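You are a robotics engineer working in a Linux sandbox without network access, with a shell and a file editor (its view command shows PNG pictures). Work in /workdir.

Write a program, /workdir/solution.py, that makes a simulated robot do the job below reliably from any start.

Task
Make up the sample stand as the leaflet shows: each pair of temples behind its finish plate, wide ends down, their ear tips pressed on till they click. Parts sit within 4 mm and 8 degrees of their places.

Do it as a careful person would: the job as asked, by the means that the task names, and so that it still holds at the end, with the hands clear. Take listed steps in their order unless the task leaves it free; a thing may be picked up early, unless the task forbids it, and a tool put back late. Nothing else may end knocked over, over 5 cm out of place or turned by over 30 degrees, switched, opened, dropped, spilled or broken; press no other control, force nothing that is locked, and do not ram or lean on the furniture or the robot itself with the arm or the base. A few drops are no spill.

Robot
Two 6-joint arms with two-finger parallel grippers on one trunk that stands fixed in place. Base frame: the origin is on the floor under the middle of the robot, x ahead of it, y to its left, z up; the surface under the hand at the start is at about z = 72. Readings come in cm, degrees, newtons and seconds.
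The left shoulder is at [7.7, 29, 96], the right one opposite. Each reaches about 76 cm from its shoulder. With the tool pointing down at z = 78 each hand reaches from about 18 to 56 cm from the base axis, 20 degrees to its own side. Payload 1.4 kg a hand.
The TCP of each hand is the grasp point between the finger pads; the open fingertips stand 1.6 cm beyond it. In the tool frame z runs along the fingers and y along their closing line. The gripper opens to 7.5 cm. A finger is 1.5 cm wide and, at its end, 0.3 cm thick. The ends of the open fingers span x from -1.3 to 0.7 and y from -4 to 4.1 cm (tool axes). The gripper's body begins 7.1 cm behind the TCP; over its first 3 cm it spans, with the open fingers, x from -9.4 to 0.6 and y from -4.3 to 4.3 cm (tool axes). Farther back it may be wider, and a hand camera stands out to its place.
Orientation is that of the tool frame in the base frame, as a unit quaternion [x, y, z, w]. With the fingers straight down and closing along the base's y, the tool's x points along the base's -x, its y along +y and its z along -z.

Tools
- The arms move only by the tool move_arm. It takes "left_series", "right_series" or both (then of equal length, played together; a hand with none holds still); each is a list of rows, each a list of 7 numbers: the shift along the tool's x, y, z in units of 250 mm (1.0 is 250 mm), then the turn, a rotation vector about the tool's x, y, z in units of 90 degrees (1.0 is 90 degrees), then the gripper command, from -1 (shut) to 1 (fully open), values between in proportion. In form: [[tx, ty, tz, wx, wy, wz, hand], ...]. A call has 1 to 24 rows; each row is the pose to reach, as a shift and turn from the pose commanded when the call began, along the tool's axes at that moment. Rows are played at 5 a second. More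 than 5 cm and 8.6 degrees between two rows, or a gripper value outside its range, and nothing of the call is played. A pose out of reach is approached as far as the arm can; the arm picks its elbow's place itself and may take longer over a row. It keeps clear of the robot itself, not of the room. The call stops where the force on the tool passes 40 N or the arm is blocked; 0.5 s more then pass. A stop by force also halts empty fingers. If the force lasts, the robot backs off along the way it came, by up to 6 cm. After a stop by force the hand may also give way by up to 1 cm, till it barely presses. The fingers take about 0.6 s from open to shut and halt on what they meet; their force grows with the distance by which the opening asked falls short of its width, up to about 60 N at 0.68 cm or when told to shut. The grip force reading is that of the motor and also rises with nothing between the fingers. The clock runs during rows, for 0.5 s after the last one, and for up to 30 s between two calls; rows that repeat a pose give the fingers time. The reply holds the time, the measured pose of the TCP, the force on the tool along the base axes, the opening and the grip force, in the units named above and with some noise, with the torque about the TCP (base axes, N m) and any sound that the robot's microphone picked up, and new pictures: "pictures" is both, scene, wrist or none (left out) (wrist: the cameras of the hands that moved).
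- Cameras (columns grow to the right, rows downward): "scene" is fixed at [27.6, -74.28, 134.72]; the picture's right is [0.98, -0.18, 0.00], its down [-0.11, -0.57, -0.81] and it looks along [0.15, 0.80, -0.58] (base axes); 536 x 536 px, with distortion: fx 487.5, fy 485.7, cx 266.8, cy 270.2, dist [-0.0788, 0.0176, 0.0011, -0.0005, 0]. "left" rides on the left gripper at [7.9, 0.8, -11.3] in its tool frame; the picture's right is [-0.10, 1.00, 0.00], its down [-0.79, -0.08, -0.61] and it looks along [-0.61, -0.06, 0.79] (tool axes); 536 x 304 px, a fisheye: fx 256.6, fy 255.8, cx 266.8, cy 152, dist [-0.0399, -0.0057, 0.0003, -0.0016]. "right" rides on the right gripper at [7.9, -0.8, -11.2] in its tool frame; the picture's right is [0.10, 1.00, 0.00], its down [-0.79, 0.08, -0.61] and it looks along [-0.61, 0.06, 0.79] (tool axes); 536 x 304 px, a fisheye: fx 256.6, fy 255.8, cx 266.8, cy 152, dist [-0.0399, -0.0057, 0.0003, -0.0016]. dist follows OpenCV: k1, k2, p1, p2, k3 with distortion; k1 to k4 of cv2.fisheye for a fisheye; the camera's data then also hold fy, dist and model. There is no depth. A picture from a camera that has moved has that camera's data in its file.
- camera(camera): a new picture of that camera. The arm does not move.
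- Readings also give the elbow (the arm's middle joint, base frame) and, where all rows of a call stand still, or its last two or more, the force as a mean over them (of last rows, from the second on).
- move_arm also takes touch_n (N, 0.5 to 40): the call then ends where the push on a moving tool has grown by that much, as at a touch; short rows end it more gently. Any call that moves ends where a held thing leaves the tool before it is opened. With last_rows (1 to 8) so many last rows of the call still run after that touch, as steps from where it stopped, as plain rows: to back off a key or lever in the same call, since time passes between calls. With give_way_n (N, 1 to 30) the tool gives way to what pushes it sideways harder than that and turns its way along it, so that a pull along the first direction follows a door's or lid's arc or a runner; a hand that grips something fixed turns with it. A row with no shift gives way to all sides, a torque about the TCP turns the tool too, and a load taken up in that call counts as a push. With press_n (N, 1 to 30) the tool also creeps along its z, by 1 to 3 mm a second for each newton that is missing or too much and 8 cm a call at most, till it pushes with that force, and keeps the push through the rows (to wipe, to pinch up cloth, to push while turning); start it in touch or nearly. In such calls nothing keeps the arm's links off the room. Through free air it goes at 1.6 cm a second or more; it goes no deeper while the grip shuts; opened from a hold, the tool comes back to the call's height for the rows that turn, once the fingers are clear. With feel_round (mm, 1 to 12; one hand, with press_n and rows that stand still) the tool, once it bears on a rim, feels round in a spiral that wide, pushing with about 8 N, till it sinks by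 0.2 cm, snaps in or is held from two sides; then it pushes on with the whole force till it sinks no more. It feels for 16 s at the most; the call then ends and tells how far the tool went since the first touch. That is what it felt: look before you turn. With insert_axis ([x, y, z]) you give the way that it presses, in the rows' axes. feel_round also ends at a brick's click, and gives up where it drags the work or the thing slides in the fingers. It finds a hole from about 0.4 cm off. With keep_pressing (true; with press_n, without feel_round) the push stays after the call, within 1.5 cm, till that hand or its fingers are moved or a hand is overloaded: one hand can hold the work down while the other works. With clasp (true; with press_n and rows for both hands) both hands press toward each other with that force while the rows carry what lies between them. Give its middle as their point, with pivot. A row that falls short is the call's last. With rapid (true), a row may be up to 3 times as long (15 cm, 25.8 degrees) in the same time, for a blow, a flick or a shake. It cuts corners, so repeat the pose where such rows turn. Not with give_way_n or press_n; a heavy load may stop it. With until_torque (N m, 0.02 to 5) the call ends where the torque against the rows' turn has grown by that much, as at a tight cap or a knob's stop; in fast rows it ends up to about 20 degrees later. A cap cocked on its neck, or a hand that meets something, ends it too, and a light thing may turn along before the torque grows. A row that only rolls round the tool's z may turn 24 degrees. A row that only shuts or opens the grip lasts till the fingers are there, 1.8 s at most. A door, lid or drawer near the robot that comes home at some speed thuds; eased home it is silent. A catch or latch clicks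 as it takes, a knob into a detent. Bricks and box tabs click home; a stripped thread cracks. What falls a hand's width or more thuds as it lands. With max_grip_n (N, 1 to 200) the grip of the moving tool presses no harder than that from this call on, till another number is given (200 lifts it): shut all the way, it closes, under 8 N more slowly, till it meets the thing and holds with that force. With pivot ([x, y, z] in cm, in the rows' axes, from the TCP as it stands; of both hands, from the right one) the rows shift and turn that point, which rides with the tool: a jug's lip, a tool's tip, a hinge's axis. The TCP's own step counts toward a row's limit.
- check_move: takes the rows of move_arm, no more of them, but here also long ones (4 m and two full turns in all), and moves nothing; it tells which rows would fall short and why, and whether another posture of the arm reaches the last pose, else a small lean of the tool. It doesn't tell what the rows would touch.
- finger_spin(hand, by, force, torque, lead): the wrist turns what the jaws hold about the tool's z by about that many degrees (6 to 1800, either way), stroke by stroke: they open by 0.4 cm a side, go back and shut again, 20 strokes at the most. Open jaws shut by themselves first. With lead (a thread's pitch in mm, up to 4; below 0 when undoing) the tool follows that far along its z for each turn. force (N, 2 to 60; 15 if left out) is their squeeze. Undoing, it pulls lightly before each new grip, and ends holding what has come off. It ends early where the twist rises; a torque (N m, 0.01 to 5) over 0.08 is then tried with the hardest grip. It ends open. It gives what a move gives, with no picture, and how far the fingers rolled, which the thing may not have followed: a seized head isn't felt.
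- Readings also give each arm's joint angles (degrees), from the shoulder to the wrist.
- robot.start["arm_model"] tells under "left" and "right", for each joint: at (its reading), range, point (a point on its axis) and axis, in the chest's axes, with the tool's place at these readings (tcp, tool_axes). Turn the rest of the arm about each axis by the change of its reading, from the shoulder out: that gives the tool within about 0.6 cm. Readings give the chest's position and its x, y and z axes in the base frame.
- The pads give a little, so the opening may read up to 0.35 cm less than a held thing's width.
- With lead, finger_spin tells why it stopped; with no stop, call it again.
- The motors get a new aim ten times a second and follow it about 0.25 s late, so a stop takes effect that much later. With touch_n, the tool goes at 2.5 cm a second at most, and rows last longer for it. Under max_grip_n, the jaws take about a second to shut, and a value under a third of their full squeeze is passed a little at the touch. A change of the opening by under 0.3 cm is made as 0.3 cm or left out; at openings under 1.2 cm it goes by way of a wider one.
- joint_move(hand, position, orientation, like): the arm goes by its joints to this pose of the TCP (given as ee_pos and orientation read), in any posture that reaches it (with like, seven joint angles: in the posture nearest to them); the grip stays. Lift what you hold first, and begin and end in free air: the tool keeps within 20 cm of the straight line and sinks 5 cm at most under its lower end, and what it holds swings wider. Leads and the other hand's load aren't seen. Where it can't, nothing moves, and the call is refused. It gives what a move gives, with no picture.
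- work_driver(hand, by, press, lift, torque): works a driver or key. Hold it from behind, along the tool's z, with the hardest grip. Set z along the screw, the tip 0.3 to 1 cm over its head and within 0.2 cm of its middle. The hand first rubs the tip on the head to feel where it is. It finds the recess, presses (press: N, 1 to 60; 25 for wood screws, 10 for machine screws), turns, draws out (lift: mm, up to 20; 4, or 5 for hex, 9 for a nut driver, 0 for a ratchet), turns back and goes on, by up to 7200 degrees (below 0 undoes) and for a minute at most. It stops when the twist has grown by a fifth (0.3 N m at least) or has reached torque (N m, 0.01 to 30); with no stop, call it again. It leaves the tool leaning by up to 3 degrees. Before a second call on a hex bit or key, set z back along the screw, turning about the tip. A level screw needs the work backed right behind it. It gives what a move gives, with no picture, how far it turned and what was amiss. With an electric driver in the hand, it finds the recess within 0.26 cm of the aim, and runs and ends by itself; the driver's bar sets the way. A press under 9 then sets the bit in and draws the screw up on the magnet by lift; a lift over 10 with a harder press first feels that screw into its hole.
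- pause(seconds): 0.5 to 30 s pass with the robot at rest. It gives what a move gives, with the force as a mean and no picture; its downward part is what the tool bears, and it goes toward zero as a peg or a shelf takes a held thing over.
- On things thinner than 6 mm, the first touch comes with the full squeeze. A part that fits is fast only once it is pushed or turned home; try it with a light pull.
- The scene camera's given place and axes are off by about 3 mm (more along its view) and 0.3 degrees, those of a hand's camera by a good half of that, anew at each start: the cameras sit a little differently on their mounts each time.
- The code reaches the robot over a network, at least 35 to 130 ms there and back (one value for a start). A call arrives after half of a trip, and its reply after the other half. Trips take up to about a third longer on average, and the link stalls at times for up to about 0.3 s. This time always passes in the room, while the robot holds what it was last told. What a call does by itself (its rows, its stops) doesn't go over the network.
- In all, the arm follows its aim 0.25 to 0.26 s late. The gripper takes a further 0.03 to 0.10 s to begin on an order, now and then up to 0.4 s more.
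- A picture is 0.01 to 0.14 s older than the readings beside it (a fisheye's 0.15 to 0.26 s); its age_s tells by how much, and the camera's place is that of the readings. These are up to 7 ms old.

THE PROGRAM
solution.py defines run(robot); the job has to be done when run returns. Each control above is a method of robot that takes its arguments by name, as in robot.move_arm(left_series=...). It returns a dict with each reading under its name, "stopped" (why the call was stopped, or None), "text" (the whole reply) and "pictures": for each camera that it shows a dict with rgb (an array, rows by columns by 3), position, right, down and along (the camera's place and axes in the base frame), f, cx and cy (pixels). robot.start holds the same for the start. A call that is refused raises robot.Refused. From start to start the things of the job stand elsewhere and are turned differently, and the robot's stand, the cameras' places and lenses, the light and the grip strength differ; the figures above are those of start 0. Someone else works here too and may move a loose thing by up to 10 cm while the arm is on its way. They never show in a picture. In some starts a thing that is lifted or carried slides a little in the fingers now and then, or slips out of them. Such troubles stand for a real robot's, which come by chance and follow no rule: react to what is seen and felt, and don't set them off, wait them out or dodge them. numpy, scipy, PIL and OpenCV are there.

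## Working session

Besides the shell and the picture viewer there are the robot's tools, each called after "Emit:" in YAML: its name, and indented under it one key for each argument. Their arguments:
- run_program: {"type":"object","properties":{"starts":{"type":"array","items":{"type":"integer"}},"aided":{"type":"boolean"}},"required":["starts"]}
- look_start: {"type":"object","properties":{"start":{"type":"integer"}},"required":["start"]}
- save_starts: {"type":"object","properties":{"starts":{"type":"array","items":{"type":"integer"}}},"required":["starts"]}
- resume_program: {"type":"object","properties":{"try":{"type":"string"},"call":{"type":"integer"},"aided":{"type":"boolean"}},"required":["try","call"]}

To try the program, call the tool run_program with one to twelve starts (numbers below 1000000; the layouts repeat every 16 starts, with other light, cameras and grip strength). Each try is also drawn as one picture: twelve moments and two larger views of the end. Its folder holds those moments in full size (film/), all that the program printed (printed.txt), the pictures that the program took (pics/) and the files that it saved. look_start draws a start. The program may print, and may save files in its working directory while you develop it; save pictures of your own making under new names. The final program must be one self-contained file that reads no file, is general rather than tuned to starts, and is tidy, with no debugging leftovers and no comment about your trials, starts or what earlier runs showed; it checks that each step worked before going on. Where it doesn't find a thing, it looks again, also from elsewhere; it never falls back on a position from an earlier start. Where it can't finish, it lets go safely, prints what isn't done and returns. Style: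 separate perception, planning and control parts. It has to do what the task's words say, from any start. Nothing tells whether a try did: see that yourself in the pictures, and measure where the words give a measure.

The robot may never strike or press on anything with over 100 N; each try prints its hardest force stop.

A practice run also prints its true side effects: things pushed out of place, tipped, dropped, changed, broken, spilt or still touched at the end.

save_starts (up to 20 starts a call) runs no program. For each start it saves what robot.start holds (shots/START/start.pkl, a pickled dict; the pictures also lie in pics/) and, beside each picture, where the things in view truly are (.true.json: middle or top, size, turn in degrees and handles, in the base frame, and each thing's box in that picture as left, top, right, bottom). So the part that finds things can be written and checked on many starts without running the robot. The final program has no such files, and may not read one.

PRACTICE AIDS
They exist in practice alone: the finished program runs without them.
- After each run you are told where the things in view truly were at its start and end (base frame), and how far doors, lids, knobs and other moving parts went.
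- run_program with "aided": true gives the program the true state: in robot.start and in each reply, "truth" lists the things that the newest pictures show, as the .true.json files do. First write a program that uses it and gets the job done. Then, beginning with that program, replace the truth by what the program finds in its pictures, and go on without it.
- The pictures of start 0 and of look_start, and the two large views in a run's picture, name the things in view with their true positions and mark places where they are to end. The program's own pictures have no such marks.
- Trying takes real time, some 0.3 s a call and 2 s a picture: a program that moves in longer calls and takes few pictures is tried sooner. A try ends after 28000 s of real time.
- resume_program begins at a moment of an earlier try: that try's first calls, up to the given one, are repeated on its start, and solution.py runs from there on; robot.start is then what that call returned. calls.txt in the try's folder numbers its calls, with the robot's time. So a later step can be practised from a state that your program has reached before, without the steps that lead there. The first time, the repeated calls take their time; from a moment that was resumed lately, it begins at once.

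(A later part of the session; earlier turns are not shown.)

```bash
cd /workdir; for d in runs/034_*; do echo == $d; grep -E "SLIDE|pressed|drag|bearings|Trying again|grip" $d/dev.txt | cut -c1-220 | head -30; done
```

```text
== runs/034_start103
[26 63s] bearings [ 61.48   1.25 -89.54] [([61.1, 1.8], -89.0, 0)]
[26 63s] SLIDE STAND left 3.0 [-0.   -3.22  4.09] 15 [ 61.48   1.25 -89.54] [ 56.48  15.25 -99.54]
[41 97s]   pressed [-0.1  -2.54  2.56] w 7.49
[44 101s]   pressed [-0.17 -2.48  2.56] w 3.04
[46 102s]   drag [59.07  1.71 74.49] w 3.04 F [-10.1, 4.0, 1.5]
[47 103s]   drag [59.11  1.81 74.49] w 3.04 F [-4.8, -4.8, 3.7]
[48 104s]   drag [59.11  2.02 74.55] w 3.07 F [-0.8, -8.6, 3.3]
[50 106s]   drag [61.05  4.7  75.28] w 7.49 F [-2.4, 0.5, 0.6]
Trying again: stopped in row 1 (left hand): the held thing left the tool; the commanded pose is now the measured one
[51 110s]   drag [60.98  5.03 88.85] w 7.49 F [-3.6, 3.4, -1.7]
[53 113s]   drag [ 27.04 -52.67  99.01] w 7.49 F [-2.2, 2.1, -2.3]
[55 117s]   drag [40.52 11.79 95.05] w 7.49 F [-5.4, 1.9, -3.4]
[57 123s]   drag [28.88 50.34 96.73] w 7.49 F [-0.3, 0.8, 0.4]
[58 127s]   drag [ 39.61 -10.89  94.63] w 7.49 F [0.0, 0.4, -1.3]
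[60 133s]   drag [ 27.48 -52.96  96.48] w 7.49 F [2.1, -2.4, 1.5]
[61 138s]   drag [55.63  3.18 83.  ] w 7.49 F [4.6, -3.4, 1.4]
[63 144s]   drag [29.13 50.   96.82] w 7.49 F [3.1, 2.1, 1.3]
[64 149s]   drag [54.74 -1.56 82.33] w 7.49 F [1.6, 1.3, -0.4]
[65 149s] bearings [ 61.56   1.18 -89.71] [([61.1, 1.8], -89.0, 0)]
[65 149s] SLIDE STAND left 3.0 [-0.   -3.22  4.09] 15 [ 61.56   1.18 -89.71] [ 56.56  15.18 -99.71]
[66 154s]   drag [29.12 50.   96.79] w 7.49 F [1.0, 1.7, -0.3]
[67 160s]   drag [ 27.22 -52.66  96.44] w 7.49 F [1.3, -0.4, 0.5]
[68 165s]   drag [58.92  1.04 78.38] w 7.49 F [5.8, -4.4, 1.0]
[70 167s]   drag [58.77  1.19 75.77] w 7.49 F [-2.8, 1.9, -1.1]
[71 169s]   drag [59.    1.11 75.9 ] w 7.49 F [-1.5, 1.3, -0.6]
[72 170s]   drag [59.06  1.26 75.94] w 7.49 F [0.6, -0.7, 0.6]
[74 172s]   drag [58.84  1.21 75.8 ] w 7.49 F [-0.8, -0.2, 1.4]
[75 173s]   drag [58.94  1.13 75.85] w 7.49 F [-1.2, 0.8, 0.6]
[76 176s]   drag [58.95  1.15 74.55] w 7.46 F [0.3, -1.8, 1.7]
[77 181s]   drag [58.84  1.23 74.32] w 7.49 F [4.4, -5.1, 6.0]
== runs/034_start106
[22 60s] bearings [ 48.13   7.04 -47.48] [([48.1, 7.1], -47.0, 0)]
[22 60s] SLIDE STAND left 5.2 [0.25 2.6  4.49] 9 [ 48.13   7.04 -47.48] [ 47.13   7.04 -87.48]
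[38 95s]   pressed [-0.    2.48  2.68] w 7.5
[41 99s]   pressed [0.07 2.45 2.67] w 5.18
[43 100s]   drag [49.89  8.56 74.66] w 5.21 F [11.2, -6.2, 1.9]
[44 100s]   drag [49.91  8.59 74.64] w 5.21 F [9.8, -7.1, 0.3]
[45 102s]   drag [49.74  8.7  74.66] w 5.18 F [10.7, -6.6, 0.8]
[46 102s]   drag [49.55  8.75 74.65] w 5.18 F [9.0, -8.0, 0.5]
[47 103s]   drag [49.36  8.86 74.64] w 5.18 F [3.1, -4.9, 0.7]
[48 104s]   drag [49.28  8.64 74.67] w 5.18 F [-10.2, 2.9, -0.9]
[49 105s]   drag [49.36  8.46 74.68] w 5.21 F [-9.0, 5.7, 2.0]
[50 106s]   drag [49.74  8.24 74.7 ] w 5.21 F [-9.5, 6.2, 0.3]
[51 107s]   drag [49.77  8.2  74.73] w 5.21 F [-11.1, 8.2, -0.2]
[52 108s]   drag [49.82  8.14 74.74] w 5.21 F [-13.0, 9.4, 0.6]
[53 108s]   drag [49.83  8.13 74.76] w 5.21 F [-11.9, 10.3, -0.5]
[62 132s] bearings [ 47.42   8.37 -86.49] [([47.3, 8.6], -86.0, 0)]
[62 132s] bearings [ 47.42   8.37 -86.49] [([47.3, 8.6], -86.0, 0)]
== runs/034_start72
[24 61s] bearings [ 63.13  -3.16 -85.14] [([63.2, -2.8], -85.0, 0)]
[24 61s] SLIDE STAND right 3.0 [-0.   -3.22  4.09] 8 [ 63.13  -3.16 -85.14] [ 56.13  -5.16 -70.14]
[35 83s]   pressed [-0.21 -2.64  2.56] w 7.5
[38 87s]   pressed [-0.29 -2.64  2.56] w 3.04
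[40 88s]   drag [60.42 -3.05 74.58] w 3.04 F [8.2, 5.0, -0.2]
[41 88s]   drag [60.36 -3.02 74.64] w 3.04 F [13.8, 7.3, -5.0]
[42 89s]   drag [58.66 -3.48 74.64] w 3.04 F [13.1, 4.5, -5.2]
[43 90s]   drag [56.91 -4.05 74.64] w 3.04 F [8.5, 5.6, -3.9]
[44 91s]   drag [55.78 -4.64 74.65] w 3.04 F [9.6, 5.7, -5.7]
[45 92s]   drag [54.44 -5.74 74.62] w 3.04 F [9.7, 8.7, -5.1]
[46 93s]   drag [53.75 -5.89 74.63] w 3.04 F [10.7, 6.4, -6.6]
[47 93s]   drag [53.75 -5.89 74.62] w 3.04 F [10.1, 6.1, -6.5]
[48 94s]   drag [53.8  -5.97 74.63] w 3.04 F [10.5, 6.9, -6.4]
[49 95s]   drag [53.73 -5.95 74.63] w 3.04 F [10.7, 8.0, -6.1]
[60 125s] bearings [ 56.37  -5.53 -72.56] [([56.4, -5.1], -72.0, 0)]
[60 125s] SLIDE STAND right 3.0 [-0.   -2.88  4.19] 3 [ 56.37  -5.53 -72.56] [ 56.37  -5.53 -62.56]
[74 151s]   pressed [-0.04 -2.64  2.61] w 7.5
[77 155s]   pressed [-0.21 -2.63  2.65] w 3.04
[79 156s]   drag [53.9  -6.23 74.59] w 3.04 F [2.6, 4.8, 3.1]
[81 158s]   drag [54.54 -6.85 74.93] w 7.5 F [-0.3, -0.2, 0.5]
Trying again: stopped in row 1 (right hand): the held thing left the tool; the commanded pose is now the measured one
[82 160s]   drag [27.72 50.77 98.55] w 7.5 F [-4.6, -4.7, -3.8]
[84 165s]   drag [54.54 -6.86 88.72] w 7.5 F [-3.2, -2.4, -1.5]
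[86 172s]   drag [ 27.57 -52.19  96.45] w 7.5 F [1.7, -1.9, 0.1]
[87 176s]   drag [40.56 11.86 95.21] w 7.5 F [2.6, -2.6, 1.7]
[89 180s]   drag [50.86 -2.18 83.32] w 7.5 F [4.4, -4.3, 1.2]
[91 186s]   drag [27.92 51.08 96.78] w 7.5 F [2.1, 1.6, 1.1]
[92 191s]   drag [51.55 -6.46 84.34] w 7.5 F [-2.7, -1.1, -1.0]
[95 192s] bearings [ 56.42  -5.4  -72.63] [([56.4, -5.1], -72.0, 0)]
[95 192s] SLIDE STAND right 3.0 [-0.   -2.88  4.19] 3 [ 56.42  -5.4  -72.63] [ 56.42  -5.4  -62.63]
== runs/034_start85
[24 62s] bearings [ 63.8    3.5  -84.96] [([64.0, 3.4], -85.0, 0)]
[24 62s] SLIDE STAND left 3.0 [-0.   -3.22  4.09] 16 [ 63.8    3.5  -84.96] [ 52.8   -2.5  -69.96]
[37 94s]   pressed [-0.1  -2.55  2.53] w 7.48
[40 98s]   pressed [-0.12 -2.54  2.52] w 3.03
[42 99s]   drag [61.32  3.52 74.5 ] w 3.06 F [6.3, -9.7, 0.7]
[43 100s]   drag [61.68  4.21 75.02] w 1.56 F [8.0, -5.4, -1.3]
[45 102s]   drag [61.85  4.89 74.86] w 7.51 F [1.8, -0.9, 0.0]
Trying again: stopped in row 1 (left hand): the held thing left the tool; the commanded pose is now the measured one
[46 106s]   drag [61.76  4.92 88.64] w 7.51 F [1.9, -0.9, -0.4]
[48 108s]   drag [ 27.18 -50.39  98.26] w 7.51 F [0.2, 0.3, 0.5]
[50 113s]   drag [40.48 11.92 95.  ] w 7.51 F [-0.1, 0.5, -0.6]
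[52 119s]   drag [27.95 52.55 96.69] w 7.51 F [1.4, 0.9, 0.1]
[53 123s]   drag [ 40.74 -10.07  95.29] w 7.51 F [1.5, 1.8, 0.2]
[55 129s]   drag [ 27.63 -50.38  96.86] w 7.51 F [0.4, -1.1, 0.9]
[56 134s]   drag [57.41  5.41 82.79] w 7.51 F [4.2, -2.2, 0.9]
[58 140s]   drag [27.85 52.29 96.81] w 7.51 F [2.7, 1.8, 0.1]
[60 146s]   drag [57.29  1.17 81.77] w 7.51 F [9.6, 6.1, -0.4]
[63 147s] bearings [ 63.96   3.71 -86.6 ] [([64.1, 3.5], -86.0, 0)]
[63 147s] SLIDE STAND left 3.0 [-0.   -3.22  4.09] 14 [ 63.96   3.71 -86.6 ] [ 52.96  -2.29 -71.6 ]
[64 152s]   drag [27.87 52.34 96.77] w 7.51 F [-0.3, -1.0, -1.0]
[66 159s]   drag [ 27.39 -50.53  96.82] w 7.51 F [-2.1, 1.4, -2.4]
[68 166s]   drag [61.22  3.53 78.12] w 7.51 F [6.9, -4.9, -0.4]
[70 168s]   drag [60.88  3.87 75.04] w 7.51 F [-2.2, 1.0, -1.7]
[71 169s]   drag [61.65  3.59 76.5 ] w 7.51 F [-2.5, 0.9, 0.1]
[72 171s]   drag [61.62  3.55 76.47] w 7.51 F [-2.8, 2.1, -0.7]
[73 172s]   drag [61.39  3.67 76.19] w 7.51 F [1.4, -0.9, 0.0]
[75 173s]   drag [61.44  3.48 75.9 ] w 7.51 F [4.1, -2.7, 0.0]
[76 175s]   drag [61.25  3.59 75.78] w 7.51 F [0.0, -0.6, 0.7]
[77 176s]   drag [61.38  3.48 75.85] w 7.51 F [-0.5, 0.2, -0.4]
[78 178s]   drag [61.35  3.56 74.54] w 7.48 F [-1.7, 0.1, 1.6]
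== runs/034_start86
[21 56s] bearings [ 41.9    1.63 163.33] [([41.4, 1.5], 163.0, 0)]
[21 56s] SLIDE STAND right 5.2 [0.1  2.6  4.51] 25 [ 41.9    1.63 163.33] [ 38.9    7.63 -86.67]
[34 83s]   pressed [0.26 2.78 2.79] w 7.49
[37 86s]   pressed [0.25 2.49 2.78] w 5.21
[39 87s]   drag [40.9  -0.68 74.77] w 5.18 F [5.1, 7.0, 3.6]
[40 88s]   drag [40.57 -1.17 74.72] w 5.18 F [6.2, 6.0, 2.4]
[41 89s]   drag [40.28 -1.38 74.71] w 5.21 F [6.8, 5.5, 1.1]
[42 90s]   drag [39.6  -0.92 74.75] w 5.23 F [7.7, 5.4, -3.1]
[43 90s]   drag [38.48 -0.4  74.76] w 5.23 F [9.1, 3.6, -4.1]
[44 91s]   drag [37.27 -0.21 74.75] w 5.23 F [9.1, 4.1, -4.4]
[45 92s]   drag [36.16 -0.25 74.77] w 5.23 F [9.3, 3.6, -5.6]
[46 93s]   drag [34.8  -0.13 74.78] w 5.21 F [8.4, 6.3, -6.8]
[47 94s]   drag [34.48 -0.13 74.79] w 5.23 F [7.8, 7.5, -7.8]
[48 95s]   drag [34.51 -0.34 74.78] w 5.21 F [2.9, 5.7, -1.2]
[49 96s]   drag [34.59 -0.64 74.8 ] w 5.23 F [0.9, 2.9, -6.1]
[50 96s]   drag [34.16 -0.29 74.79] w 5.23 F [-0.2, -4.1, 0.5]
[51 97s]   drag [33.85  0.99 74.98] w 5.21 F [-0.6, -6.5, 1.9]
[52 98s]   drag [33.78  1.56 74.93] w 5.21 F [0.9, -5.3, 0.5]
[53 99s]   drag [33.4   2.68 75.06] w 5.21 F [0.5, -5.5, 3.4]
[54 99s]   drag [33.13  3.5  75.02] w 5.21 F [-0.7, -7.6, 3.5]
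[55 100s]   drag [32.99  4.09 74.83] w 5.21 F [-6.2, -10.2, 6.0]
[56 101s]   drag [33.79  4.86 74.8 ] w 5.21 F [-9.5, -11.3, 7.0]
[57 102s]   drag [34.99  5.88 74.75] w 5.26 F [-10.8, -12.8, 7.5]
[58 103s]   drag [35.98  7.29 74.74] w 5.28 F [-8.2, -11.3, 6.3]
[59 104s]   drag [37.75  8.14 74.77] w 5.28 F [-11.9, -13.8, 4.2]
[60 104s]   drag [39.07  8.72 74.79] w 5.28 F [-13.7, -13.4, 4.3]
[61 105s]   drag [40.63  9.39 74.78] w 5.26 F [-12.3, -12.9, 3.0]
[62 106s]   drag [40.85  9.17 74.76] w 5.26 F [4.7, 5.4, 7.3]
[63 107s]   drag [40.87  9.13 74.75] w 5.26 F [4.0, 4.9, 6.3]
[64 108s]   drag [40.89  9.11 74.74] w 5.26 F [5.0, 6.2, 6.1]
== runs/034_start89
[24 61s] bearings [51.38 12.44 52.51] [([51.6, 12.2], 52.0, 0)]
[24 61s] SLIDE STAND left 5.2 [0.25 2.6  4.49] 30 [51.38 12.44 52.51] [ 46.38  13.44 -92.49]
[36 91s]   pressed [0.2  2.73 2.76] w 7.5
[39 94s]   pressed [0.21 2.61 2.75] w 5.17
[41 95s]   drag [49.46 14.17 74.72] w 5.17 F [-1.7, 0.4, 2.4]
[42 96s]   drag [49.44 14.17 74.7 ] w 5.22 F [9.6, -5.2, 2.7]
[43 97s]   drag [48.82 14.62 74.67] w 5.22 F [8.0, -5.0, 2.6]
[44 98s]   drag [48.1  15.16 74.66] w 5.22 F [7.8, -4.4, 1.0]
[45 99s]   drag [47.55 15.31 74.63] w 5.24 F [9.5, -1.3, 0.5]
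[46 99s]   drag [46.66 15.83 74.61] w 5.24 F [9.0, -0.7, 4.7]
[47 100s]   drag [46.37 15.73 74.59] w 5.24 F [9.0, -1.9, -2.3]
[48 101s]   drag [46.14 15.69 74.6 ] w 5.24 F [9.6, -1.6, -1.7]
[49 102s]   drag [45.99 15.66 74.59] w 5.24 F [9.3, -2.1, -0.6]
[50 103s]   drag [45.81 15.67 74.6 ] w 5.24 F [6.1, -1.3, 0.0]
[51 104s]   drag [45.64 15.66 74.61] w 5.24 F [-1.9, 0.4, 0.1]
[52 105s]   drag [45.48 15.75 74.63] w 5.24 F [-6.6, 0.3, -2.3]
[53 105s]   drag [45.75 15.84 74.63] w 5.24 F [-6.5, 0.5, 0.0]
[54 106s]   drag [45.84 15.89 74.66] w 5.24 F [-7.8, 1.4, 1.5]
[55 107s]   drag [46.2  15.97 74.66] w 5.24 F [-7.5, 0.7, 1.9]
[56 108s]   drag [46.39 16.13 74.68] w 5.27 F [-9.1, 2.5, 5.6]
[57 109s]   drag [46.67 16.34 74.68] w 5.27 F [-12.2, 2.0, 0.4]
[58 110s]   drag [47.04 16.61 74.68] w 5.29 F [-11.9, 3.2, 4.3]
[59 110s]   drag [47.82 16.53 74.7 ] w 5.29 F [-12.4, 4.2, 3.0]
[60 111s]   drag [48.16 16.55 74.7 ] w 5.29 F [-11.1, 5.5, -1.2]
[61 112s]   drag [48.63 15.61 74.7 ] w 5.29 F [-13.1, 4.9, 1.3]
[62 113s]   drag [48.8  15.1  74.74] w 5.29 F [-10.9, 5.8, 3.8]
[63 114s]   drag [48.88 14.66 74.71] w 5.29 F [-10.4, 5.5, 1.3]
[64 114s]   drag [49.08 14.16 74.71] w 5.29 F [-12.2, 4.5, 1.3]
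[65 115s]   drag [49.22 13.81 74.71] w 5.29 F [-13.0, 5.5, 2.2]
[66 116s]   drag [49.27 13.68 74.68] w 5.29 F [-8.4, 3.6, 1.3]
== runs/034_start95
[22 66s] bearings [ 63.94   2.3  -92.44] [([63.7, 2.1], -93.0, 0)]
[22 66s] SLIDE STAND left 3.0 [-0.   -3.22  4.09] 17 [ 63.94   2.3  -92.44] [ 47.94   3.3  -92.44]
[35 99s]   pressed [-0.06 -2.54  2.54] w 7.48
[38 102s]   pressed [-0.11 -2.53  2.54] w 3.04
[40 103s]   drag [61.35  2.44 74.57] w 3.04 F [10.8, -4.3, -0.2]
[41 104s]   drag [61.13  2.48 74.62] w 3.06 F [15.7, -4.2, -5.1]
[42 105s]   drag [59.19  3.03 74.64] w 3.06 F [13.7, -6.1, -3.8]
[43 106s]   drag [57.88  3.4  74.66] w 3.06 F [14.4, -4.4, -7.9]
[44 107s]   drag [56.85  3.54 74.66] w 3.04 F [13.7, -5.0, -4.4]
[45 108s]   drag [55.76  3.68 74.67] w 3.06 F [11.9, -3.7, -4.2]
[46 108s]   drag [54.82  3.39 74.66] w 3.06 F [10.1, -2.8, -3.1]
[47 109s]   drag [53.52  3.34 74.66] w 3.06 F [12.6, -1.6, -6.0]
[48 110s]   drag [52.5   3.29 74.67] w 3.06 F [10.3, -3.4, -4.7]
[49 111s]   drag [51.47  3.22 74.67] w 3.06 F [10.9, -2.8, -4.6]
[50 112s]   drag [50.49  3.14 74.68] w 3.04 F [11.3, -2.7, -4.7]
[51 112s]   drag [49.58  3.05 74.68] w 3.04 F [11.2, -1.5, -5.0]
[52 113s]   drag [48.47  3.   74.71] w 3.06 F [11.4, -2.3, -5.3]
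[53 114s]   drag [47.22  3.14 74.71] w 3.06 F [10.6, -2.2, -7.4]
[54 115s]   drag [46.36  3.17 74.73] w 3.04 F [11.8, -3.9, -6.1]
[55 116s]   drag [45.16  3.39 74.72] w 3.04 F [10.6, -3.8, -5.5]
[56 117s]   drag [45.17  3.4  74.72] w 3.04 F [9.9, -3.9, -4.9]
[57 117s]   drag [45.17  3.41 74.71] w 3.06 F [8.3, -3.9, -4.7]
[58 118s]   drag [45.14  3.42 74.72] w 3.06 F [7.8, -4.3, -5.7]
[67 141s] bearings [ 48.04   3.42 -91.54] [([47.8, 3.4], -92.0, 0)]
[67 141s] bearings [ 48.04   3.42 -91.54] [([47.8, 3.4], -92.0, 0)]
```

```bash
cd /workdir; cat src/30_planning.py
```

```text
# ======================================================================================
# Planning
# ======================================================================================

ARM_MARGIN = 5
ABOVE_ALL = 87.5
GRASP_DEPTHS = {TEMPLE: (2.6, 4.2, 5.2), TIP: (2.2,), PLATE: (1.15,)}
FINGER_CORNER = np.array([0.6, 0, 1.6])
BRIDGE = 3.0
STOPOVER_COST = 4
RESTING_SWAY = 0.21
ELBOW_BENDS = np.array([75, 44])  # a straighter arm makes small moves less well, and then runs out of reach
TRUNK = Solid(corners((-20, -46, 0), (16.5, 46, 85.3)))
CHEST = Solid(corners((-20, -28, 85), (8, 28, 150)))
PARK = {side: np.array([-45, 18, 83, 78, 90, 0.0]) for side in SIDES}


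def link_spheres(world, side, joints):
    """The links from the elbow to the wrist, as centres and radii."""
    tool = world.tools[side]
    points = apply(tool.parent.world, chain(side, joints + tool.offsets)[1])
    centres = np.vstack([np.linspace(points[2], points[3], 7), points[4]])
    return np.column_stack([centres, np.full(len(centres), 4.2)])


class Room:
    """The obstacles for one arm; with alone, the other arm is taken to be out of the way."""

    def __init__(self, world, side, without=(), alone=False):
        self.world, self.side = world, side
        self.floor = ABOVE_ALL if world.missing else TABLE
        things = [(frame.shape, frame.world) for frame in world.things
                  if frame not in without and frame.parent is not world.tools[side]]
        self.points = np.vstack([np.column_stack([apply(place, shape.spheres[:, :3]), shape.spheres[:, 3]])
                                 for shape, place in things] + [np.zeros((0, 4))])
        self.solids = [(solid, inverse(place)) for shape, place in things for solid in shape.solids]
        if not alone:
            other = world.tools[OTHER[side]]
            hand = apply(other.world, np.vstack([solid.filling for solid in gripper_solids(other.opening)]))
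            spheres = np.vstack([link_spheres(world, other.side, other.joints), np.pad(hand, ((0, 0), (0, 1)))])
            self.points = np.vstack([self.points, spheres + (0, 0, 0, ARM_MARGIN)])
            self.solids += [(solid, inverse(other.world)) for solid in gripper_solids(other.opening)]

    def hand_clearance(self, place, opening, limit=2.5):
        """The gap between the gripper and anything else, up to a limit."""
        local = apply(inverse(place), self.points[:, :3])
        gap = limit
        for solid in gripper_solids(opening):
            reach = gap + self.points[:, 3:]
            near = ((local > solid.points.min(0) - reach) & (local < solid.points.max(0) + reach)).all(1)
            body = apply(place, solid.filling)
            gap = min(gap, body[:, 2].min() - self.floor, TRUNK.distance(body).min(),
                      np.min(solid.distance(local[near]) - self.points[near, 3], initial=limit))
        return gap

    def load_clearance(self, shape, place):
        points = apply(place, shape.spheres[:, :3])
        gaps = [solid.distance(apply(back, points)) for solid, back in self.solids] + [points[:, 2] - self.floor]
        return (np.min(gaps, 0) - shape.spheres[:, 3]).min()

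    def clearance(self, joints, opening, load=None):
        place = self.world.tool_at(self.side, joints)
        links = link_spheres(self.world, self.side, joints)
        gaps = cdist(links[:, :3], self.points[:, :3]) - links[:, 3:] - self.points[:, 3]
        gap = min(self.hand_clearance(place, opening), np.min(gaps, initial=np.inf),
                  (links[:, 2] - links[:, 3]).min() - self.floor, CHEST.distance(links[-1, :3]) - links[-1, 3])
        if load:
            gap = min(gap, self.load_clearance(load.shape, place @ load.local))
        return gap


class Grasp:
    """How a hand holds a part: the tool's pose in the part's frame, and the opening on the way to it.

    The depth is how far the fingers' ends lie below the part's top.
    """

    def __init__(self, kind, side, yaw, pitch, depth, roll=0):
        self.side, self.yaw, self.pitch, self.depth = side, yaw, pitch, depth
        by_edges = yaw % 180 == 90
        rotation = about(2, yaw) @ about(0, roll) @ about(1, -pitch) @ POINTING_DOWN
        self.tool = pose(-rotation @ PAD, rotation)
        finger_end = apply(self.tool, [FINGER_CORNER, (-0.55, 0, 1.6), (-1.5, 0, 0.7)])[:, 2].min()
        self.tool = raised(self.tool, kind.length - depth - finger_end)
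        self.span = kind.width if by_edges else kind.thickness
        if kind is TEMPLE and by_edges:
            self.span = 2 * np.interp(kind.length - depth, *kind.shape.sections.T[:2])
        self.opening = self.span + (0.8 if kind is PLATE and by_edges else 1.3)
        sight = apply(inverse(self.tool), -0.5 * Z) - CAMERA_MOUNT[side][:3, 3]
        out_of_view = max(9 - np.degrees(np.arctan2(-sight[0], sight[2])), 0)
        self.cost = (((pitch - 15) / 40) ** 2 + 0.15 * (GRASP_DEPTHS[kind][-1] - depth) + 0.4 * out_of_view
                     + 0.8 * (kind is not PLATE and not by_edges))

    def __str__(self):
        return f"{self.side} hand, yaw {self.yaw}, pitch {self.pitch}, depth {self.depth}"


@functools.cache
def grasps_of(kind):
    return [Grasp(kind, *choice) for choice in itertools.product(SIDES, (0, 90, 180, 270), range(-40, 76, 4), GRASP_DEPTHS[kind])]


def stance_cost(room, place, grasp, strictness=1):
    """How awkward it is to come down to this pose of the tool and work there; inf if it can't be done."""
    rise = max(grasp.depth + 1.2, 4)
    joints = [room.world.joints_to(room.side, raised(place, height)) for height in (0, rise)]
    spare = min(joint_room(q) for q in joints)
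    if spare < 3.5 * strictness:
        return np.inf
    gap = 2.5
    for height, opening in itertools.product(np.linspace(0, rise, 4), (grasp.opening, grasp.span)):
        gap = room.hand_clearance(raised(place, height), opening, gap)
        if gap <= 0.15 * strictness:
            return np.inf
    straightness = np.maximum(ELBOW_BENDS - min(q[2] for q in joints), 0) / (28, 8)
    return 6 / spare + 0.6 / gap + straightness @ straightness


class Transfers:
    """What it costs to take one part from seat to seat, with each grasp of its kind."""

    def __init__(self, world, part):
        self.world, self.part, self.grasps = world, part, grasps_of(part.kind)
        self.rooms = {side: Room(world, side, [part], alone=True) for side in SIDES}
        self.stance = functools.cache(self.stance)

    def stance(self, seat, turned, grasp):
        place = self.part.world if seat is self.part.seat else seat.world
        return stance_cost(self.rooms[grasp.side], place @ self.part.kind.facings[turned] @ grasp.tool, grasp)

    def between(self, origin, seat):
        """Grasps that work at both seats, each with its cost."""
        options = [(grasp.cost + self.stance(origin, 0, grasp)
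                    + min(self.stance(seat, turned, grasp) for turned in range(len(self.part.kind.facings))), grasp)
                   for grasp in self.grasps if self.stance(origin, 0, grasp) < np.inf]
        return [option for option in options if option[0] < np.inf]

    def stopovers(self, seat):
        """Free seats in which the part could be gripped anew, each with the cost of going on to the seat."""
        return [(other, STOPOVER_COST + min(cost for cost, _ in options)) for other in self.world.free_seats(seat.kind)
                if other is not seat for options in [self.between(other, seat)] if options]


def picks_for(world, seat):
    """Ways to fetch a part for a seat, best first: cost, part and grasp."""
    tables = [Transfers(world, part) for part in world.parts
              if part.kind is seat.kind and part.seat and part.colour == seat.colour != part.seat.colour]
    picks = [(cost, table.part, grasp) for table in tables for cost, grasp in table.between(table.part.seat, seat)]
    if min((pick[0] for pick in picks), default=np.inf) > STOPOVER_COST + 4:
        picks += [(cost + onward, table.part, grasp) for table in tables for other, onward in table.stopovers(seat)
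                  for cost, grasp in table.between(table.part.seat, other)]
    return sorted(picks, key=lambda pick: pick[0])


def resting_place(tip):
    """Where to bring an ear tip that leans too far: just past upright, so that its temple rests on the slot's other rim."""
    return upright_place(tip) @ pose(-np.sign(sway(tip)) * RESTING_SWAY * Y)


def cages_for(world, tip):
    """Ways to close the fingers before and behind an ear tip without gripping or twisting it, each with its cost."""
    rooms = {side: Room(world, side, tip.stack, alone=True) for side in SIDES}
    head, options = TIP.shape.points[TIP.shape.points[:, 2] > 4], []
    for side, yaw, skew, roll, pitch in itertools.product(SIDES, (0, 180), (0, -4, 4), range(-35, 36, 7), range(-36, 67, 6)):
        cage = Grasp(TIP, side, yaw + skew, pitch, 1.6, roll)
        across = apply(inverse(cage.tool), head)[:, 1]
        cage.tool = cage.tool @ pose((across.min() + across.max()) / 2 * Y)
        cage.span, cage.opening = np.ptp(across) + 0.12, np.ptp(across) + 2.4
        cost = cage.cost + (skew / 5) ** 2 + (roll / 12) ** 2
        options.append((cost + stance_cost(rooms[side], resting_place(tip) @ cage.tool, cage), cage))
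    return [option for option in options if option[0] < np.inf]


def destination(world, part, grasp, seat):
    """Where and facing which way to put a held part: in its seat, else where it can be gripped anew; or None.

    With no seat given, any free one will do, best in the rack.
    """
    room = Room(world, grasp.side, alone=True)

    def best(options):
        ways = [(onward + stance_cost(room, other.world @ facing @ inverse(part.local), grasp, 0.5), other, facing)
                for other, onward in options for facing in part.kind.facings]
        return min((way for way in ways if way[0] < np.inf), key=lambda way: way[0], default=None)

    if seat:
        way = best([(seat, 0)]) or best(Transfers(world, part).stopovers(seat))
    else:
        way = best([(other, STOPOVER_COST * (other.fixture is world.stand)) for other in world.free_seats(part.kind)])
    return way and way[1:]


def spot_on_table(room, part):
    """Joint angles at which a held part stands on a free spot of the table, or None."""
    for x, y, yaw in itertools.product(range(36, 66, 4), range(-36, 37, 4), range(0, 360, 30)):
        joints = room.world.joints_to(room.side, pose((x, y, TABLE + 0.5), about(2, yaw)) @ inverse(part.local))
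        if joint_room(joints) > 5 and room.clearance(joints, 3) > 1 and room.clearance(joints, 3, part) > 0:
            return joints
    return None


def stand_survey(world, rotation, spots):
    """For the stand turned one way and set on each spot: its gap to other things, and how awkward it is to work at."""
    ring = np.array([(1, 1), (-1, 1), (-1, -1), (1, -1)]) * STAND_SIZE / 2
    outline = spots[..., None, :] + np.vstack(np.linspace(ring, np.roll(ring, 1, 0), 20)) @ rotation[:, :2].T + Z / 2
    gaps = [fixture.shape.solids[0].distance(apply(inverse(fixture.world), outline)).min(-1)
            for fixture in world.fixtures if fixture.found and fixture is not world.stand]
    slots = spots[..., None, :] + np.array([seat.local[:3, 3] for seat in world.seats if seat.colour]) @ rotation.T
    reach = np.min([np.linalg.norm((slots - shoulder(side))[..., :2], axis=-1) for side in SIDES], 0).max(-1)
    askew = np.degrees(np.arccos(np.clip(rotation[0, 1], -1, 1)))
    return np.min(gaps, 0), (np.maximum(reach - 52, 0) / 3) ** 2 + (np.maximum(39 - slots[..., 0].min(-1), 0) / 2) ** 2 + (askew / 15) ** 2


def stand_path(world):
    """Poses through which to slide the empty stand to where it is handier; None if little would be gained."""
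    start, shifts = world.stand.world, np.arange(-16, 17)
    spots = start[:3, 3] + np.stack(np.meshgrid(shifts, shifts, [0], indexing="ij"), -1)[:, :, 0]
    rotations = [start[:3, :3] @ about(2, angle) for angle in range(-200, 201, 5)]
    gap, awkward = np.stack([stand_survey(world, rotation, spots) for rotation in rotations], 1)
    origin = tuple(np.array(gap.shape) // 2)
    toll = np.where(gap < min(gap[origin], 1.4), np.inf, np.maximum(3.5 - gap, 0) ** 2)
    steps = np.linalg.norm(np.indices((3, 3, 3)) - 1, axis=0)
    effort = np.full(gap.shape, np.inf)
    effort[origin] = 0
    for _ in range(60):
        effort = np.minimum(effort, grey_erosion(effort, structure=-steps, mode="nearest") + toll)
    cells = [np.unravel_index(np.argmin(awkward + 0.6 * toll + 0.03 * effort), gap.shape)]
    if awkward[origin] - awkward[cells[0]] < 5:
        return None
    effort = np.pad(effort, 1, constant_values=np.inf)
    while cells[-1] != origin:
        around = effort[tuple(slice(index, index + 3) for index in cells[-1])] + np.where(steps, steps, np.inf)
        cells.append(tuple(np.add(cells[-1], np.unravel_index(np.argmin(around), around.shape)) - 1))
    return [pose(spots[x, y], rotations[angle]) for angle, x, y in cells[::-1]]


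class StandGrip:
    """How a hand holds the empty stand: across its upper tier, or by the bridge between its middle plate slots."""

    def __init__(self, side, yaw, pitch, x):
        by_bridge = yaw == 90
        rotation = about(2, yaw) @ about(1, -pitch) @ POINTING_DOWN
        corner = (x, -ROW, LOWER_TIER - 0.3) if by_bridge else (x, ROW, LOWER_TIER)
        self.side, self.tool = side, pose(corner - rotation @ FINGER_CORNER, rotation)
        self.span = BRIDGE if by_bridge else 2 * ROW
        self.cost = 12 + abs(pitch - 42) / 3 if by_bridge else pitch / 6 + abs(x)


def stand_grip(world, path):
    """The grip with which the stand can be slid farthest along a path, and that stretch of it; or None."""
    options = []
    ways = [*itertools.product((0, 180), (0, 12, 24), (0, -4, 4)), *((90, pitch, 0) for pitch in (30, 36, 42, 48))]
    for side in SIDES:
        room = Room(world, side, [world.stand], alone=True)
        for grip in (StandGrip(side, *way) for way in ways):
            spares = []
            for place in path:
                spare = min(joint_room(world.joints_to(side, raised(place @ grip.tool, height))) for height in (0, 4))
                if spare < 8 or room.hand_clearance(place @ grip.tool, 7.5) < 1:
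                    break
                spares.append(min(spare, 25))
            if len(spares) > 2:
                options.append((3 * len(spares) + min(spares) - grip.cost, grip, path[:len(spares)]))
    return max(options, key=lambda option: option[0])[1:] if options else None


def line_to(world, side, start, end, spacing=1.0):
    """Joint angles along a straight move of the tool, or None if it leaves the arm's reach."""
    shift, spin = end[:3, 3] - start[:3, 3], turn_of(end @ inverse(start))
    count = int(np.ceil(max(np.linalg.norm(shift) / spacing, np.linalg.norm(spin) / 5, 1)))
    path = [world.joints_to(side, pose(start[:3, 3] + share * shift, turn(share * spin) @ start[:3, :3]))
            for share in np.arange(1, count + 1) / count]
    return path if min(joint_room(q) for q in path) > 0.5 else None


def route(room, start, goal, opening, load=None):
    """Legs of joint way points from start to goal that keep clear of everything, or None."""
    world, side = room.world, room.side
    ends = [(world.tool_at(side, q)[:3, 3], room.clearance(q, opening, load)) for q in (start, goal)]

    def wanted(joints):
        point = world.tool_at(side, joints)[:3, 3]
        return min(2.2, *(gap - 0.15 + 0.22 * max(np.linalg.norm(point - end) - 1.5, 0) for end, gap in ends))

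    def free(a, b):
        shares = np.linspace(0, 1, 2 + int(np.abs(b - a).max() / 1.5))[1:]
        steps = [a + share * (b - a) for share in shares]
        return all(room.clearance(q, opening, load) >= wanted(q) for q in steps[::6] + steps)

    def rises(joints, gap):
        """Ways up from an end, which draw back toward the shoulder where the arm has to."""
        ways = [[joints]]
        for _ in range(14):
            for retreat, lean in itertools.product((0, 0.5, 1.2), (0, 3)):
                place = raised(world.tool_at(side, ways[-1][-1]), 1.5)
                inward = unit((shoulder(side) - place[:3, 3]) * (1, 1, 0))
                step = world.joints_to(side, pose(place[:3, 3] + retreat * inward, turn(lean * np.cross(Z, inward)) @ place[:3, :3]))
                if joint_room(step) > min(4, joint_room(joints)) and room.clearance(step, opening, load) > min(gap - 0.3, 1.5):
                    ways.append(ways[-1] + [step])
                    break
        return ways[::-2]

    if free(start, goal):
        return [[goal]]
    pairs = sorted(itertools.product(rises(start, ends[0][1]), rises(goal, ends[1][1])), key=lambda pair: len(pair[0] + pair[1]))
    for up, down in pairs:
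        if free(up[-1], down[-1]):
            return [leg for leg in (up[1:], down[-1:], down[-2::-1]) if leg]
    random = np.random.default_rng(0)
    for _ in range(150):
        up, down = pairs[random.integers(len(pairs))]
        middle = (up[-1] + down[-1]) / 2 + random.normal((0, -12, 0, 0, 0, 0), 14)
        if joint_room(middle) > 2 and free(up[-1], middle) and free(middle, down[-1]):
            return [leg for leg in (up[1:], [middle], down[-1:], down[-2::-1]) if leg]
    return None


def viewpoint(room, target, distance, swing=0):
    """Joint angles from which the hand's camera has the target in the clear part of its picture, or None."""
    offset = target - shoulder(room.side)
    for pitch in range(0, 75, 3):
        rotation = about(2, np.degrees(np.arctan2(offset[1], offset[0])) + swing) @ about(1, -pitch) @ POINTING_DOWN
        eye = target - distance * rotation @ about(1, -24) @ Z
        joints = room.world.joints_to(room.side, pose(eye - rotation @ CAMERA_MOUNT[room.side][:3, 3], rotation))
        if joint_room(joints) > 5 and room.clearance(joints, 7.5) > 2.4:
            return joints
    return None


def vantage(room, points, subjects, rival, row, shunned):
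    """Joint angles from which the hand's camera sees points clear of all but the subjects, or None.

    The view should cross the one from the rival eye, so that the two together tell depth, meet the
    row's direction at a slant, so that thin parts show well, and keep away from the shunned eyes.
    """
    world, target = room.world, points.mean(0)
    options = []
    for azimuth, elevation, distance in itertools.product(range(-180, 180, 6), (18, 28, 38, 50), (21, 26, 32, 39)):
        rotation = about(2, azimuth) @ about(1, elevation - 62) @ POINTING_DOWN
        sight = rotation @ about(1, -28) @ Z
        eye = target - distance * sight
        joints = world.joints_to(room.side, pose(eye - rotation @ CAMERA_MOUNT[room.side][:3, 3], rotation))
        if joint_room(joints) > 5 and joints[1] > -32 and 38 < joints[2] < 132:
            level = unit(sight * (1, 1, 0))
            crossing = abs(np.cross(level, unit((target - rival) * (1, 1, 0)))[2])
            travel = np.abs(joints - world.tools[room.side].joints).max()
            cost = distance / 25 / np.clip(crossing, 0.01, 0.75) + 5 * (abs(level @ row) - 0.72) ** 2 + elevation / 150 + travel / 250
            cost += sum(np.exp(-(np.linalg.norm(unit(target - other) - sight) / 0.2) ** 2) for other in shunned)
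            options.append((cost, eye, joints))
    screens = [(inverse(place), solids, owner) for owner, place, solids, _ in world.screens(room.side)
               if owner not in subjects and owner is not world.tools[room.side]]

    def hidden(eye):
        beyond = points + 8 * unit(points - eye)
        return sum(np.any([solid.hides(apply(back, eye), apply(back, beyond if slim else points), 0.25 * slim)
                           for solid in solids], 0)
                   for back, solids, owner in screens for slim in [isinstance(owner.shape, Rod)]).astype(bool).mean()

    best, least = None, np.inf
    for cost, eye, joints in sorted(options, key=lambda option: option[0]):
        if cost >= least:
            break
        if room.clearance(joints, 7.5) > 2.4:
            cost += 4 * hidden(eye)
            if cost < least:
                best, least = joints, cost
    return best
```

```bash
cd /workdir; cat src/50_hand.py
```

```text
# ======================================================================================
# Control: what a hand can do
# ======================================================================================

HOVER = 0.45
PRESSES = (14, 18, 22)
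WIGGLE = [(1.2 * np.cos(k), 1.2 * np.sin(k), -min(2 + k / 2, 5, 12 - k / 2), 0, 0, 0.15 * np.sin(1.7 * k)) for k in range(22)]
LONGEST_LEAD = np.array([4, 4, 10])  # shift and turn
SLIDE = np.array([0.15, 0.03, 0.15, 0.5, 3, 1])


class Hand:
    """An arm with its gripper and camera, steered by what the cameras see."""

    def __init__(self, robot, world, side):
        self.robot, self.world, self.side = robot, world, side
        self.arm, self.tool = Arm(robot, world, side), world.tools[side]
        self.other = self.load = self.grasp = None
        self.vantages = []  # from where it has watched the other hand's present load

    def picture(self):
        """A picture taken with the arm at rest."""
        eye = (forward(self.side, self.arm.joints) @ CAMERA_MOUNT[self.side])[:3, 3]
        for _ in range(4):
            data = self.robot.camera(camera=self.side)["pictures"][self.side]
            drift, eye = np.linalg.norm(data["position"] - eye), np.array(data["position"])
            if drift < 0.075:
                break
            self.robot.pause(seconds=0.5)
        return self.world.receive(self.side, data)

    def look(self, *subjects, picture=None):
        """Improves the belief with a picture. Gives the support for the first subject, if that is in view."""
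        try:
            return self.world.track(picture or self.picture(), subjects).get(subjects[0])
        except Gone:
            self.world.belief.doubt(self.tool, [0.5] * 6)
            return self.world.track(self.picture(), subjects, (30, 10, 3)).get(subjects[0])

    def expect(self, part, *others, picture=None):
        support = self.look(part, *others, picture=picture)
        if support and support.count >= 15 and support.mean < 0.1:
            raise Trouble(f"the {part} is not to be seen where it should be")

    def joints_to(self, place):
        joints = self.world.joints_to(self.side, place)
        if joint_room(joints) < 0.5:
            raise Trouble(f"the {self.side} hand does not reach that far")
        return joints

    def way_to(self, joints):
        room, opening = Room(self.world, self.side), self.tool.opening
        alone = Room(self.world, self.side, alone=True).clearance(joints, opening, self.load)
        if room.clearance(joints, opening, self.load) < min(alone, 2.4) - 0.01:
            return None
        return route(room, self.arm.joints, joints, opening, self.load)

    def travel(self, joints):
        """Goes to joint angles through free air; the other hand makes room if it has to."""
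        way = self.way_to(joints)
        if not way:
            self.other.arm.follow(self.other.way_to(PARK[self.other.side]) or [[self.other.arm.joints]])
            way = self.way_to(joints)
        if not way:
            raise Trouble(f"the {self.side} hand has no free way")
        self.arm.follow(way)

    def line(self, place, speed=1.2):
        way = line_to(self.world, self.side, self.tool.world, place)
        if not way:
            raise Trouble(f"the {self.side} hand does not reach that far")
        self.arm.follow([way], speed)

    def motions(self, joints, point):
        """How a degree at each joint shifts a point of the tool and turns the tool."""
        joints = joints + self.tool.offsets
        return jacobian(self.side, joints, apply(forward(self.side, joints), point))

    def settle(self, place, point, within, axes=np.eye(3), tries=4):
        """Brings the tool to a pose, so that a point of it is within the given distances of its own, along axes."""
        joints = self.joints_to(place)
        motions = self.motions(joints, point)
        motions[:3] = axes.T @ motions[:3]
        self.arm.home_in(joints, motions / np.array([[*within, 2, 2, 2.5]]).T, tries)

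    def back_off(self, height):
        """Rises straight up, as far as that is free and within reach."""
        room, opening = Room(self.world, self.side), self.tool.opening
        room.floor = TABLE
        least = min(room.clearance(self.arm.joints, opening), 0.5) - 0.2
        for rise in np.arange(height, 0, -1):
            way = line_to(self.world, self.side, self.tool.world, raised(self.tool.world, rise))
            if way and joint_room(way[-1]) > 3 and all(room.clearance(joints, opening) > least for joints in way):
                return self.arm.follow([way], 1.5)

    def get_clear(self, height):
        """Opens fingers that should hold nothing, and rises."""
        if self.grasp and not self.load and self.arm.opening < self.grasp.opening:
            self.arm.set_opening(self.grasp.opening)
        self.back_off(height)
        self.arm.anchor()

    def come_down(self, place, grasp, subjects):
        """Brings the open fingers from above to a pose, which is a function of what is seen of the subjects."""
        self.grasp = grasp
        self.arm.set_opening(grasp.opening)
        self.travel(self.joints_to(raised(place(), grasp.depth + 1.2)))
        self.expect(*subjects)
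        self.settle(raised(place(), grasp.depth + 0.9), PAD, (0.15, 0.15, 0.5))
        self.expect(*subjects)
        self.line(place())
        self.expect(*subjects)

    def pick(self, part, grasp):
        """Takes a part out of its seat."""
        seat = part.seat
        self.come_down(lambda: part.world @ grasp.tool, grasp, [part, *self.world.expect_changes_at(seat)])
        for _ in range(4):
            miss = np.abs(apply(inverse(part.world), apply(self.tool.world, PAD)) - apply(grasp.tool, PAD))
            if (miss < (0.15, 0.15, 0.22)).all():
                break
            self.settle(part.world @ grasp.tool, PAD, (0.08, 0.08, 0.15))
            self.expect(part)
        self.arm.set_opening(0)
        if not self.grips(grasp):
            self.arm.set_opening(grasp.opening)
            raise Trouble(f"the fingers missed the {part}")
        self.load = part
        self.world.take_into(part, self.tool)
        self.other.vantages.clear()
        self.line(raised(self.tool.world, seat.depth + 2.1), 1)
        self.world.loosen(seat.fixture)
        self.allow_for_slide(1)
        self.expect(part)

    def straighten(self, tip, cage):
        """Brings a leaning ear tip back to its place, by closing the fingers loosely round it."""
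        offset = inverse(upright_place(tip)) @ resting_place(tip) @ cage.tool
        subjects = [tip, *self.world.expect_changes_at(tip.seat)]

        def place():
            return upright_place(tip) @ offset

        self.come_down(place, cage, subjects)
        for _ in range(4):
            if abs(apply(inverse(self.tool.world) @ place(), PAD)[1]) < 0.05:
                break
            self.settle(place(), PAD, (0.3, 0.04, 0.3), place()[:3, :3])
            self.expect(*subjects)
        with contextlib.suppress(Trouble):  # a tip that slips off the fingers ends the call
            self.arm.set_opening(cage.span)
        self.arm.set_opening(cage.opening)
        self.world.stand_in(tip.parent, tip.parent.seat)
        self.line(raised(self.tool.world, cage.depth + 1.2))

    def grips(self, grasp):
        return max(grasp.span - 0.4, 0.04) < self.tool.opening < grasp.span + 0.3

    def check_grip(self):
        if not self.grips(self.grasp):
            raise Trouble(f"the {self.lose_load()} has left the fingers")

    def lose_load(self):
        part, self.load = self.load, None
        part.local, part.parent, part.lost = part.world, None, True
        return part

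    def set_aside(self):
        """Lets go of the held part on a free spot of the table."""
        joints = spot_on_table(Room(self.world, self.side, alone=True), self.load)
        if joints is None:
            raise Trouble(f"there is no room for the {self.load}")
        self.travel(joints)
        self.arm.set_opening(self.grasp.opening)
        self.lose_load()

    def allow_for_slide(self, share):
        self.check_grip()
        self.world.belief.doubt_about(self.load, self.tool.world @ pose(PAD), share * SLIDE)

    def vantage_on(self, points, subjects, rival, row):
        """Joint angles from which its camera sees points from another side than a rival eye, or None."""
        return vantage(Room(self.world, self.side), points, subjects, rival, row, self.vantages)

    def watch_from(self, joints):
        """Goes to a vantage. Tells whether it got there."""
        if self.arm.opening < 7.5:
            self.arm.set_opening(7.5)
        way = joints is not None and self.way_to(joints)
        if way:
            self.arm.follow(way)
            self.vantages.append(self.world.cameras[self.side].world[:3, 3])
        return bool(way)

    def let_go(self, seat):
        self.arm.set_opening(self.grasp.opening)
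        self.world.settle_into(self.load, seat)
        self.load = None
        self.world.loosen(seat.fixture)

    def leave(self, part):
        """Rises from a part that it has let go, and makes sure that this stays."""
        self.line(raised(self.tool.world, self.grasp.depth + 1.2))
        self.expect(*part.stack)

    def slide_stand(self, grip, path):
        """Takes hold of the empty stand and slides it through poses."""
        stand, arm = self.world.stand, self.arm
        self.world.focus = stand
        arm.set_opening(7.5)
        self.travel(self.joints_to(raised(stand.world @ grip.tool, 4)))
        for height in (1.6, 1.2):
            self.look(stand)
            self.settle(raised(stand.world @ grip.tool, height), FINGER_CORNER, (0.1, 0.1, 0.4))
        self.line(raised(stand.world @ grip.tool, -0.2), 0.7)
        try:
            arm.press(apply(self.tool.world, FINGER_CORNER), WIGGLE)
            arm.opening = 0
            arm.press(apply(self.tool.world, FINGER_CORNER), [(0, 0, -4, 0, 0, 0)] * 8)
            if abs(self.tool.opening - grip.span) > 0.5:
                raise Trouble("the fingers missed the stand")
            self.drag([place @ grip.tool for place in path[1:] + path[-1:] * 3])
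        finally:
            arm.set_opening(7.5)
            stand.found = stand.known = False
        self.back_off(16)

    def drag(self, places):
        """Takes the tool through poses against friction, leading each aim by what the last ones fell short of."""
        lead = np.zeros(3)
        for place in places:
            aim = pose(place[:3, 3] + (*lead[:2], -0.6), about(2, lead[2]) @ place[:3, :3])
            self.arm.play([self.joints_to(aim) - SAG])
            miss = np.r_[(apply(place, FINGER_CORNER) - apply(self.tool.world, FINGER_CORNER))[:2],
                         turn_of(place @ inverse(self.tool.world))[2]]
            lead = np.clip(lead + 0.5 * miss, -LONGEST_LEAD, LONGEST_LEAD)


class Fitting:
    """Puts a held part into a seat, watched by both hands' cameras."""

    def __init__(self, hand, seat, facing):
        self.hand, self.seat, self.facing = hand, seat, facing
        self.world, self.arm, self.part = hand.world, hand.arm, hand.load
        self.temple = seat.frame if isinstance(seat.frame, Part) else None
        self.neighbours, self.watched = [], False

    def above(self, height, offset=(0, 0)):
        """The tool's pose with the part upright and its foot at a height over the mouth."""
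        foot = apply(self.seat.world, (*offset, self.seat.depth + height))
        return pose(foot, self.seat.fixture.world[:3, :3]) @ self.facing @ inverse(self.part.local)

    @property
    def foot(self):
        """Where the part's foot is, from the middle of the mouth."""
        return apply(inverse(self.seat.world), self.part.world[:3, 3]) - self.seat.depth * Z

    def call_watcher(self):
        """Has the other hand come and watch the seat. For a temple, and after a miss, it first looks from elsewhere."""
        seat, other, world = self.seat, self.hand.other, self.world
        heights = np.linspace(-2.5, 3, 8) if self.temple else np.linspace(0.2, 3, 6)
        points = apply(seat.world, np.outer(seat.depth + heights, Z))
        vantage_across = functools.partial(other.vantage_on, points, [self.part, self.temple], row=seat.world[:3, 0])
        self.neighbours = world.expect_changes_at(seat)
        self.hand.allow_for_slide(1)
        joints = vantage_across(world.cameras[self.hand.side].world[:3, 3])
        if joints is not None and (self.temple or other.vantages):
            world.fit(self.hand.picture(), [self.part])
            if other.watch_from(vantage_across((world.tool_at(other.side, joints) @ CAMERA_MOUNT[other.side])[:3, 3])):
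                self.watch()
        self.watched = other.watch_from(joints)
        if self.watched and self.temple:
            self.watch()

    def watch(self):
        """Looks with the other hand's camera."""
        picture = self.hand.other.picture()
        self.hand.other.look(self.part, *self.neighbours, picture=picture)
        if self.temple:
            self.world.refind(picture, self.temple)

    def look(self):
        """Looks with both cameras; the part may have slid a little."""
        self.hand.allow_for_slide(0.1)
        picture = self.hand.picture()
        self.world.fit(picture, [self.part])
        if self.watched:
            self.watch()
        self.hand.expect(self.part, *self.neighbours, picture=picture)

    def run(self):
        hand = self.hand
        hand.travel(hand.joints_to(self.above(2)))
        self.call_watcher()
        self.look()
        for scatter in (0, 0.04, 0.1):
            hand.line(self.above(HOVER + (0.7 if self.temple else 0.4)))
            self.look()
            self.hover(self.world.belief.random.normal(0, scatter, 2))
            if self.dip():
                break
            if self.foot[2] < -0.6:
                raise Trouble(f"the {self.part} went past its place")
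            hand.line(raised(hand.tool.world, 0.8 - self.foot[2]))
            if self.temple:
                self.world.stand_in(self.temple, self.temple.seat)
                self.look()
        else:
            raise Trouble(f"the {self.part} did not go in")
        if self.temple:
            self.press_on()
        else:
            self.push_home()
        hand.let_go(self.seat)
        hand.leave(self.part)

    def hover(self, offset):
        """Comes to rest over the mouth, so that lowering the shoulder alone leads into it."""
        for attempt in range(9):
            goal = self.hand.joints_to(self.above(-0.05, offset))
            motions = self.hand.motions(goal, self.part.local[:3, 3])
            goal[1] += HOVER / motions[2, 1]
            motions[:2] -= np.outer(motions[:2, 1] / motions[2, 1], motions[2])
            scale = motions / np.array([[0.06, 0.06, 0.3] + [1.5 if self.part.kind is PLATE else 2.5] * 3]).T
            if np.linalg.norm(scale @ (goal - self.arm.joints)) < 1.35 + 0.12 * attempt:
                return
            self.arm.home_in(goal, scale)
            self.look()

    def dip(self):
        """Lowers the shoulder, and wiggles a plate that stays on the rim. Tells whether the foot went into the mouth."""
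        rate = self.hand.motions(self.arm.joints, self.part.local[:3, 3])[2, 1]
        for beyond in (0.75, 1.0, 1.2):
            self.arm.follow([[self.arm.joints - np.eye(6)[1] * (self.foot[2] + beyond) / rate]])
            if self.foot[2] < -0.55:
                break
        if self.part.kind is PLATE and self.foot[2] > -0.45:
            self.arm.press(self.part.world[:3, 3], WIGGLE)
        if self.temple:
            self.world.belief.doubt(self.temple, (0, 0, 0, 1, 0.3, 0))
        self.look()
        if self.foot[2] < -0.35:
            return self.temple or np.linalg.norm(self.foot[:2]) < 0.3
        if not self.temple:
            self.world.rest_on(self.part, self.seat)
        return False

    def push_home(self):
        for beyond in (0.1, 0.6, 1.0):
            self.hand.line(self.above(-self.seat.depth - beyond), 0.7)
            self.look()
            if self.foot[2] < min(0.3 + 0.3 * beyond - self.seat.depth, -0.5):
                return
        raise Trouble(f"the {self.part} does not go home")

    def upright(self, rise):
        """The tool's pose with the held ear tip at a height over its place on an upright temple."""
        return raised(self.temple.seat.world @ self.seat.local @ self.facing @ inverse(self.part.local), rise)

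    def press_on(self):
        """Brings the temple upright by the held ear tip, and presses that on till it clicks."""
        hand, temple, tip = self.hand, self.temple, self.part
        self.arm.sounds.clear()
        hand.line(raised(hand.tool.world, min(-1.1 - self.foot[2], 0)), 0.6)
        hand.line(self.upright(0.5), 0.5)
        hand.settle(self.upright(0.4), tip.local[:3, 3], (0.1, 0.1, 0.3), tries=3)
        hand.line(self.upright(-1.1), 0.5)
        if (hand.tool.world - self.upright(0))[2, 3] < -0.5:
            raise Trouble(f"the {tip} went past its temple")
        for force in PRESSES:
            if "snap" not in "".join(self.arm.sounds):
                self.arm.press(temple.world[:3, 3], np.outer((0.3, 0.6, 1, 1, 1, 0.6, 0.2), (0, 0, -force, 0, 0, 0)))
        if "snap" not in "".join(self.arm.sounds):
            raise Trouble(f"the {tip} did not click")
```

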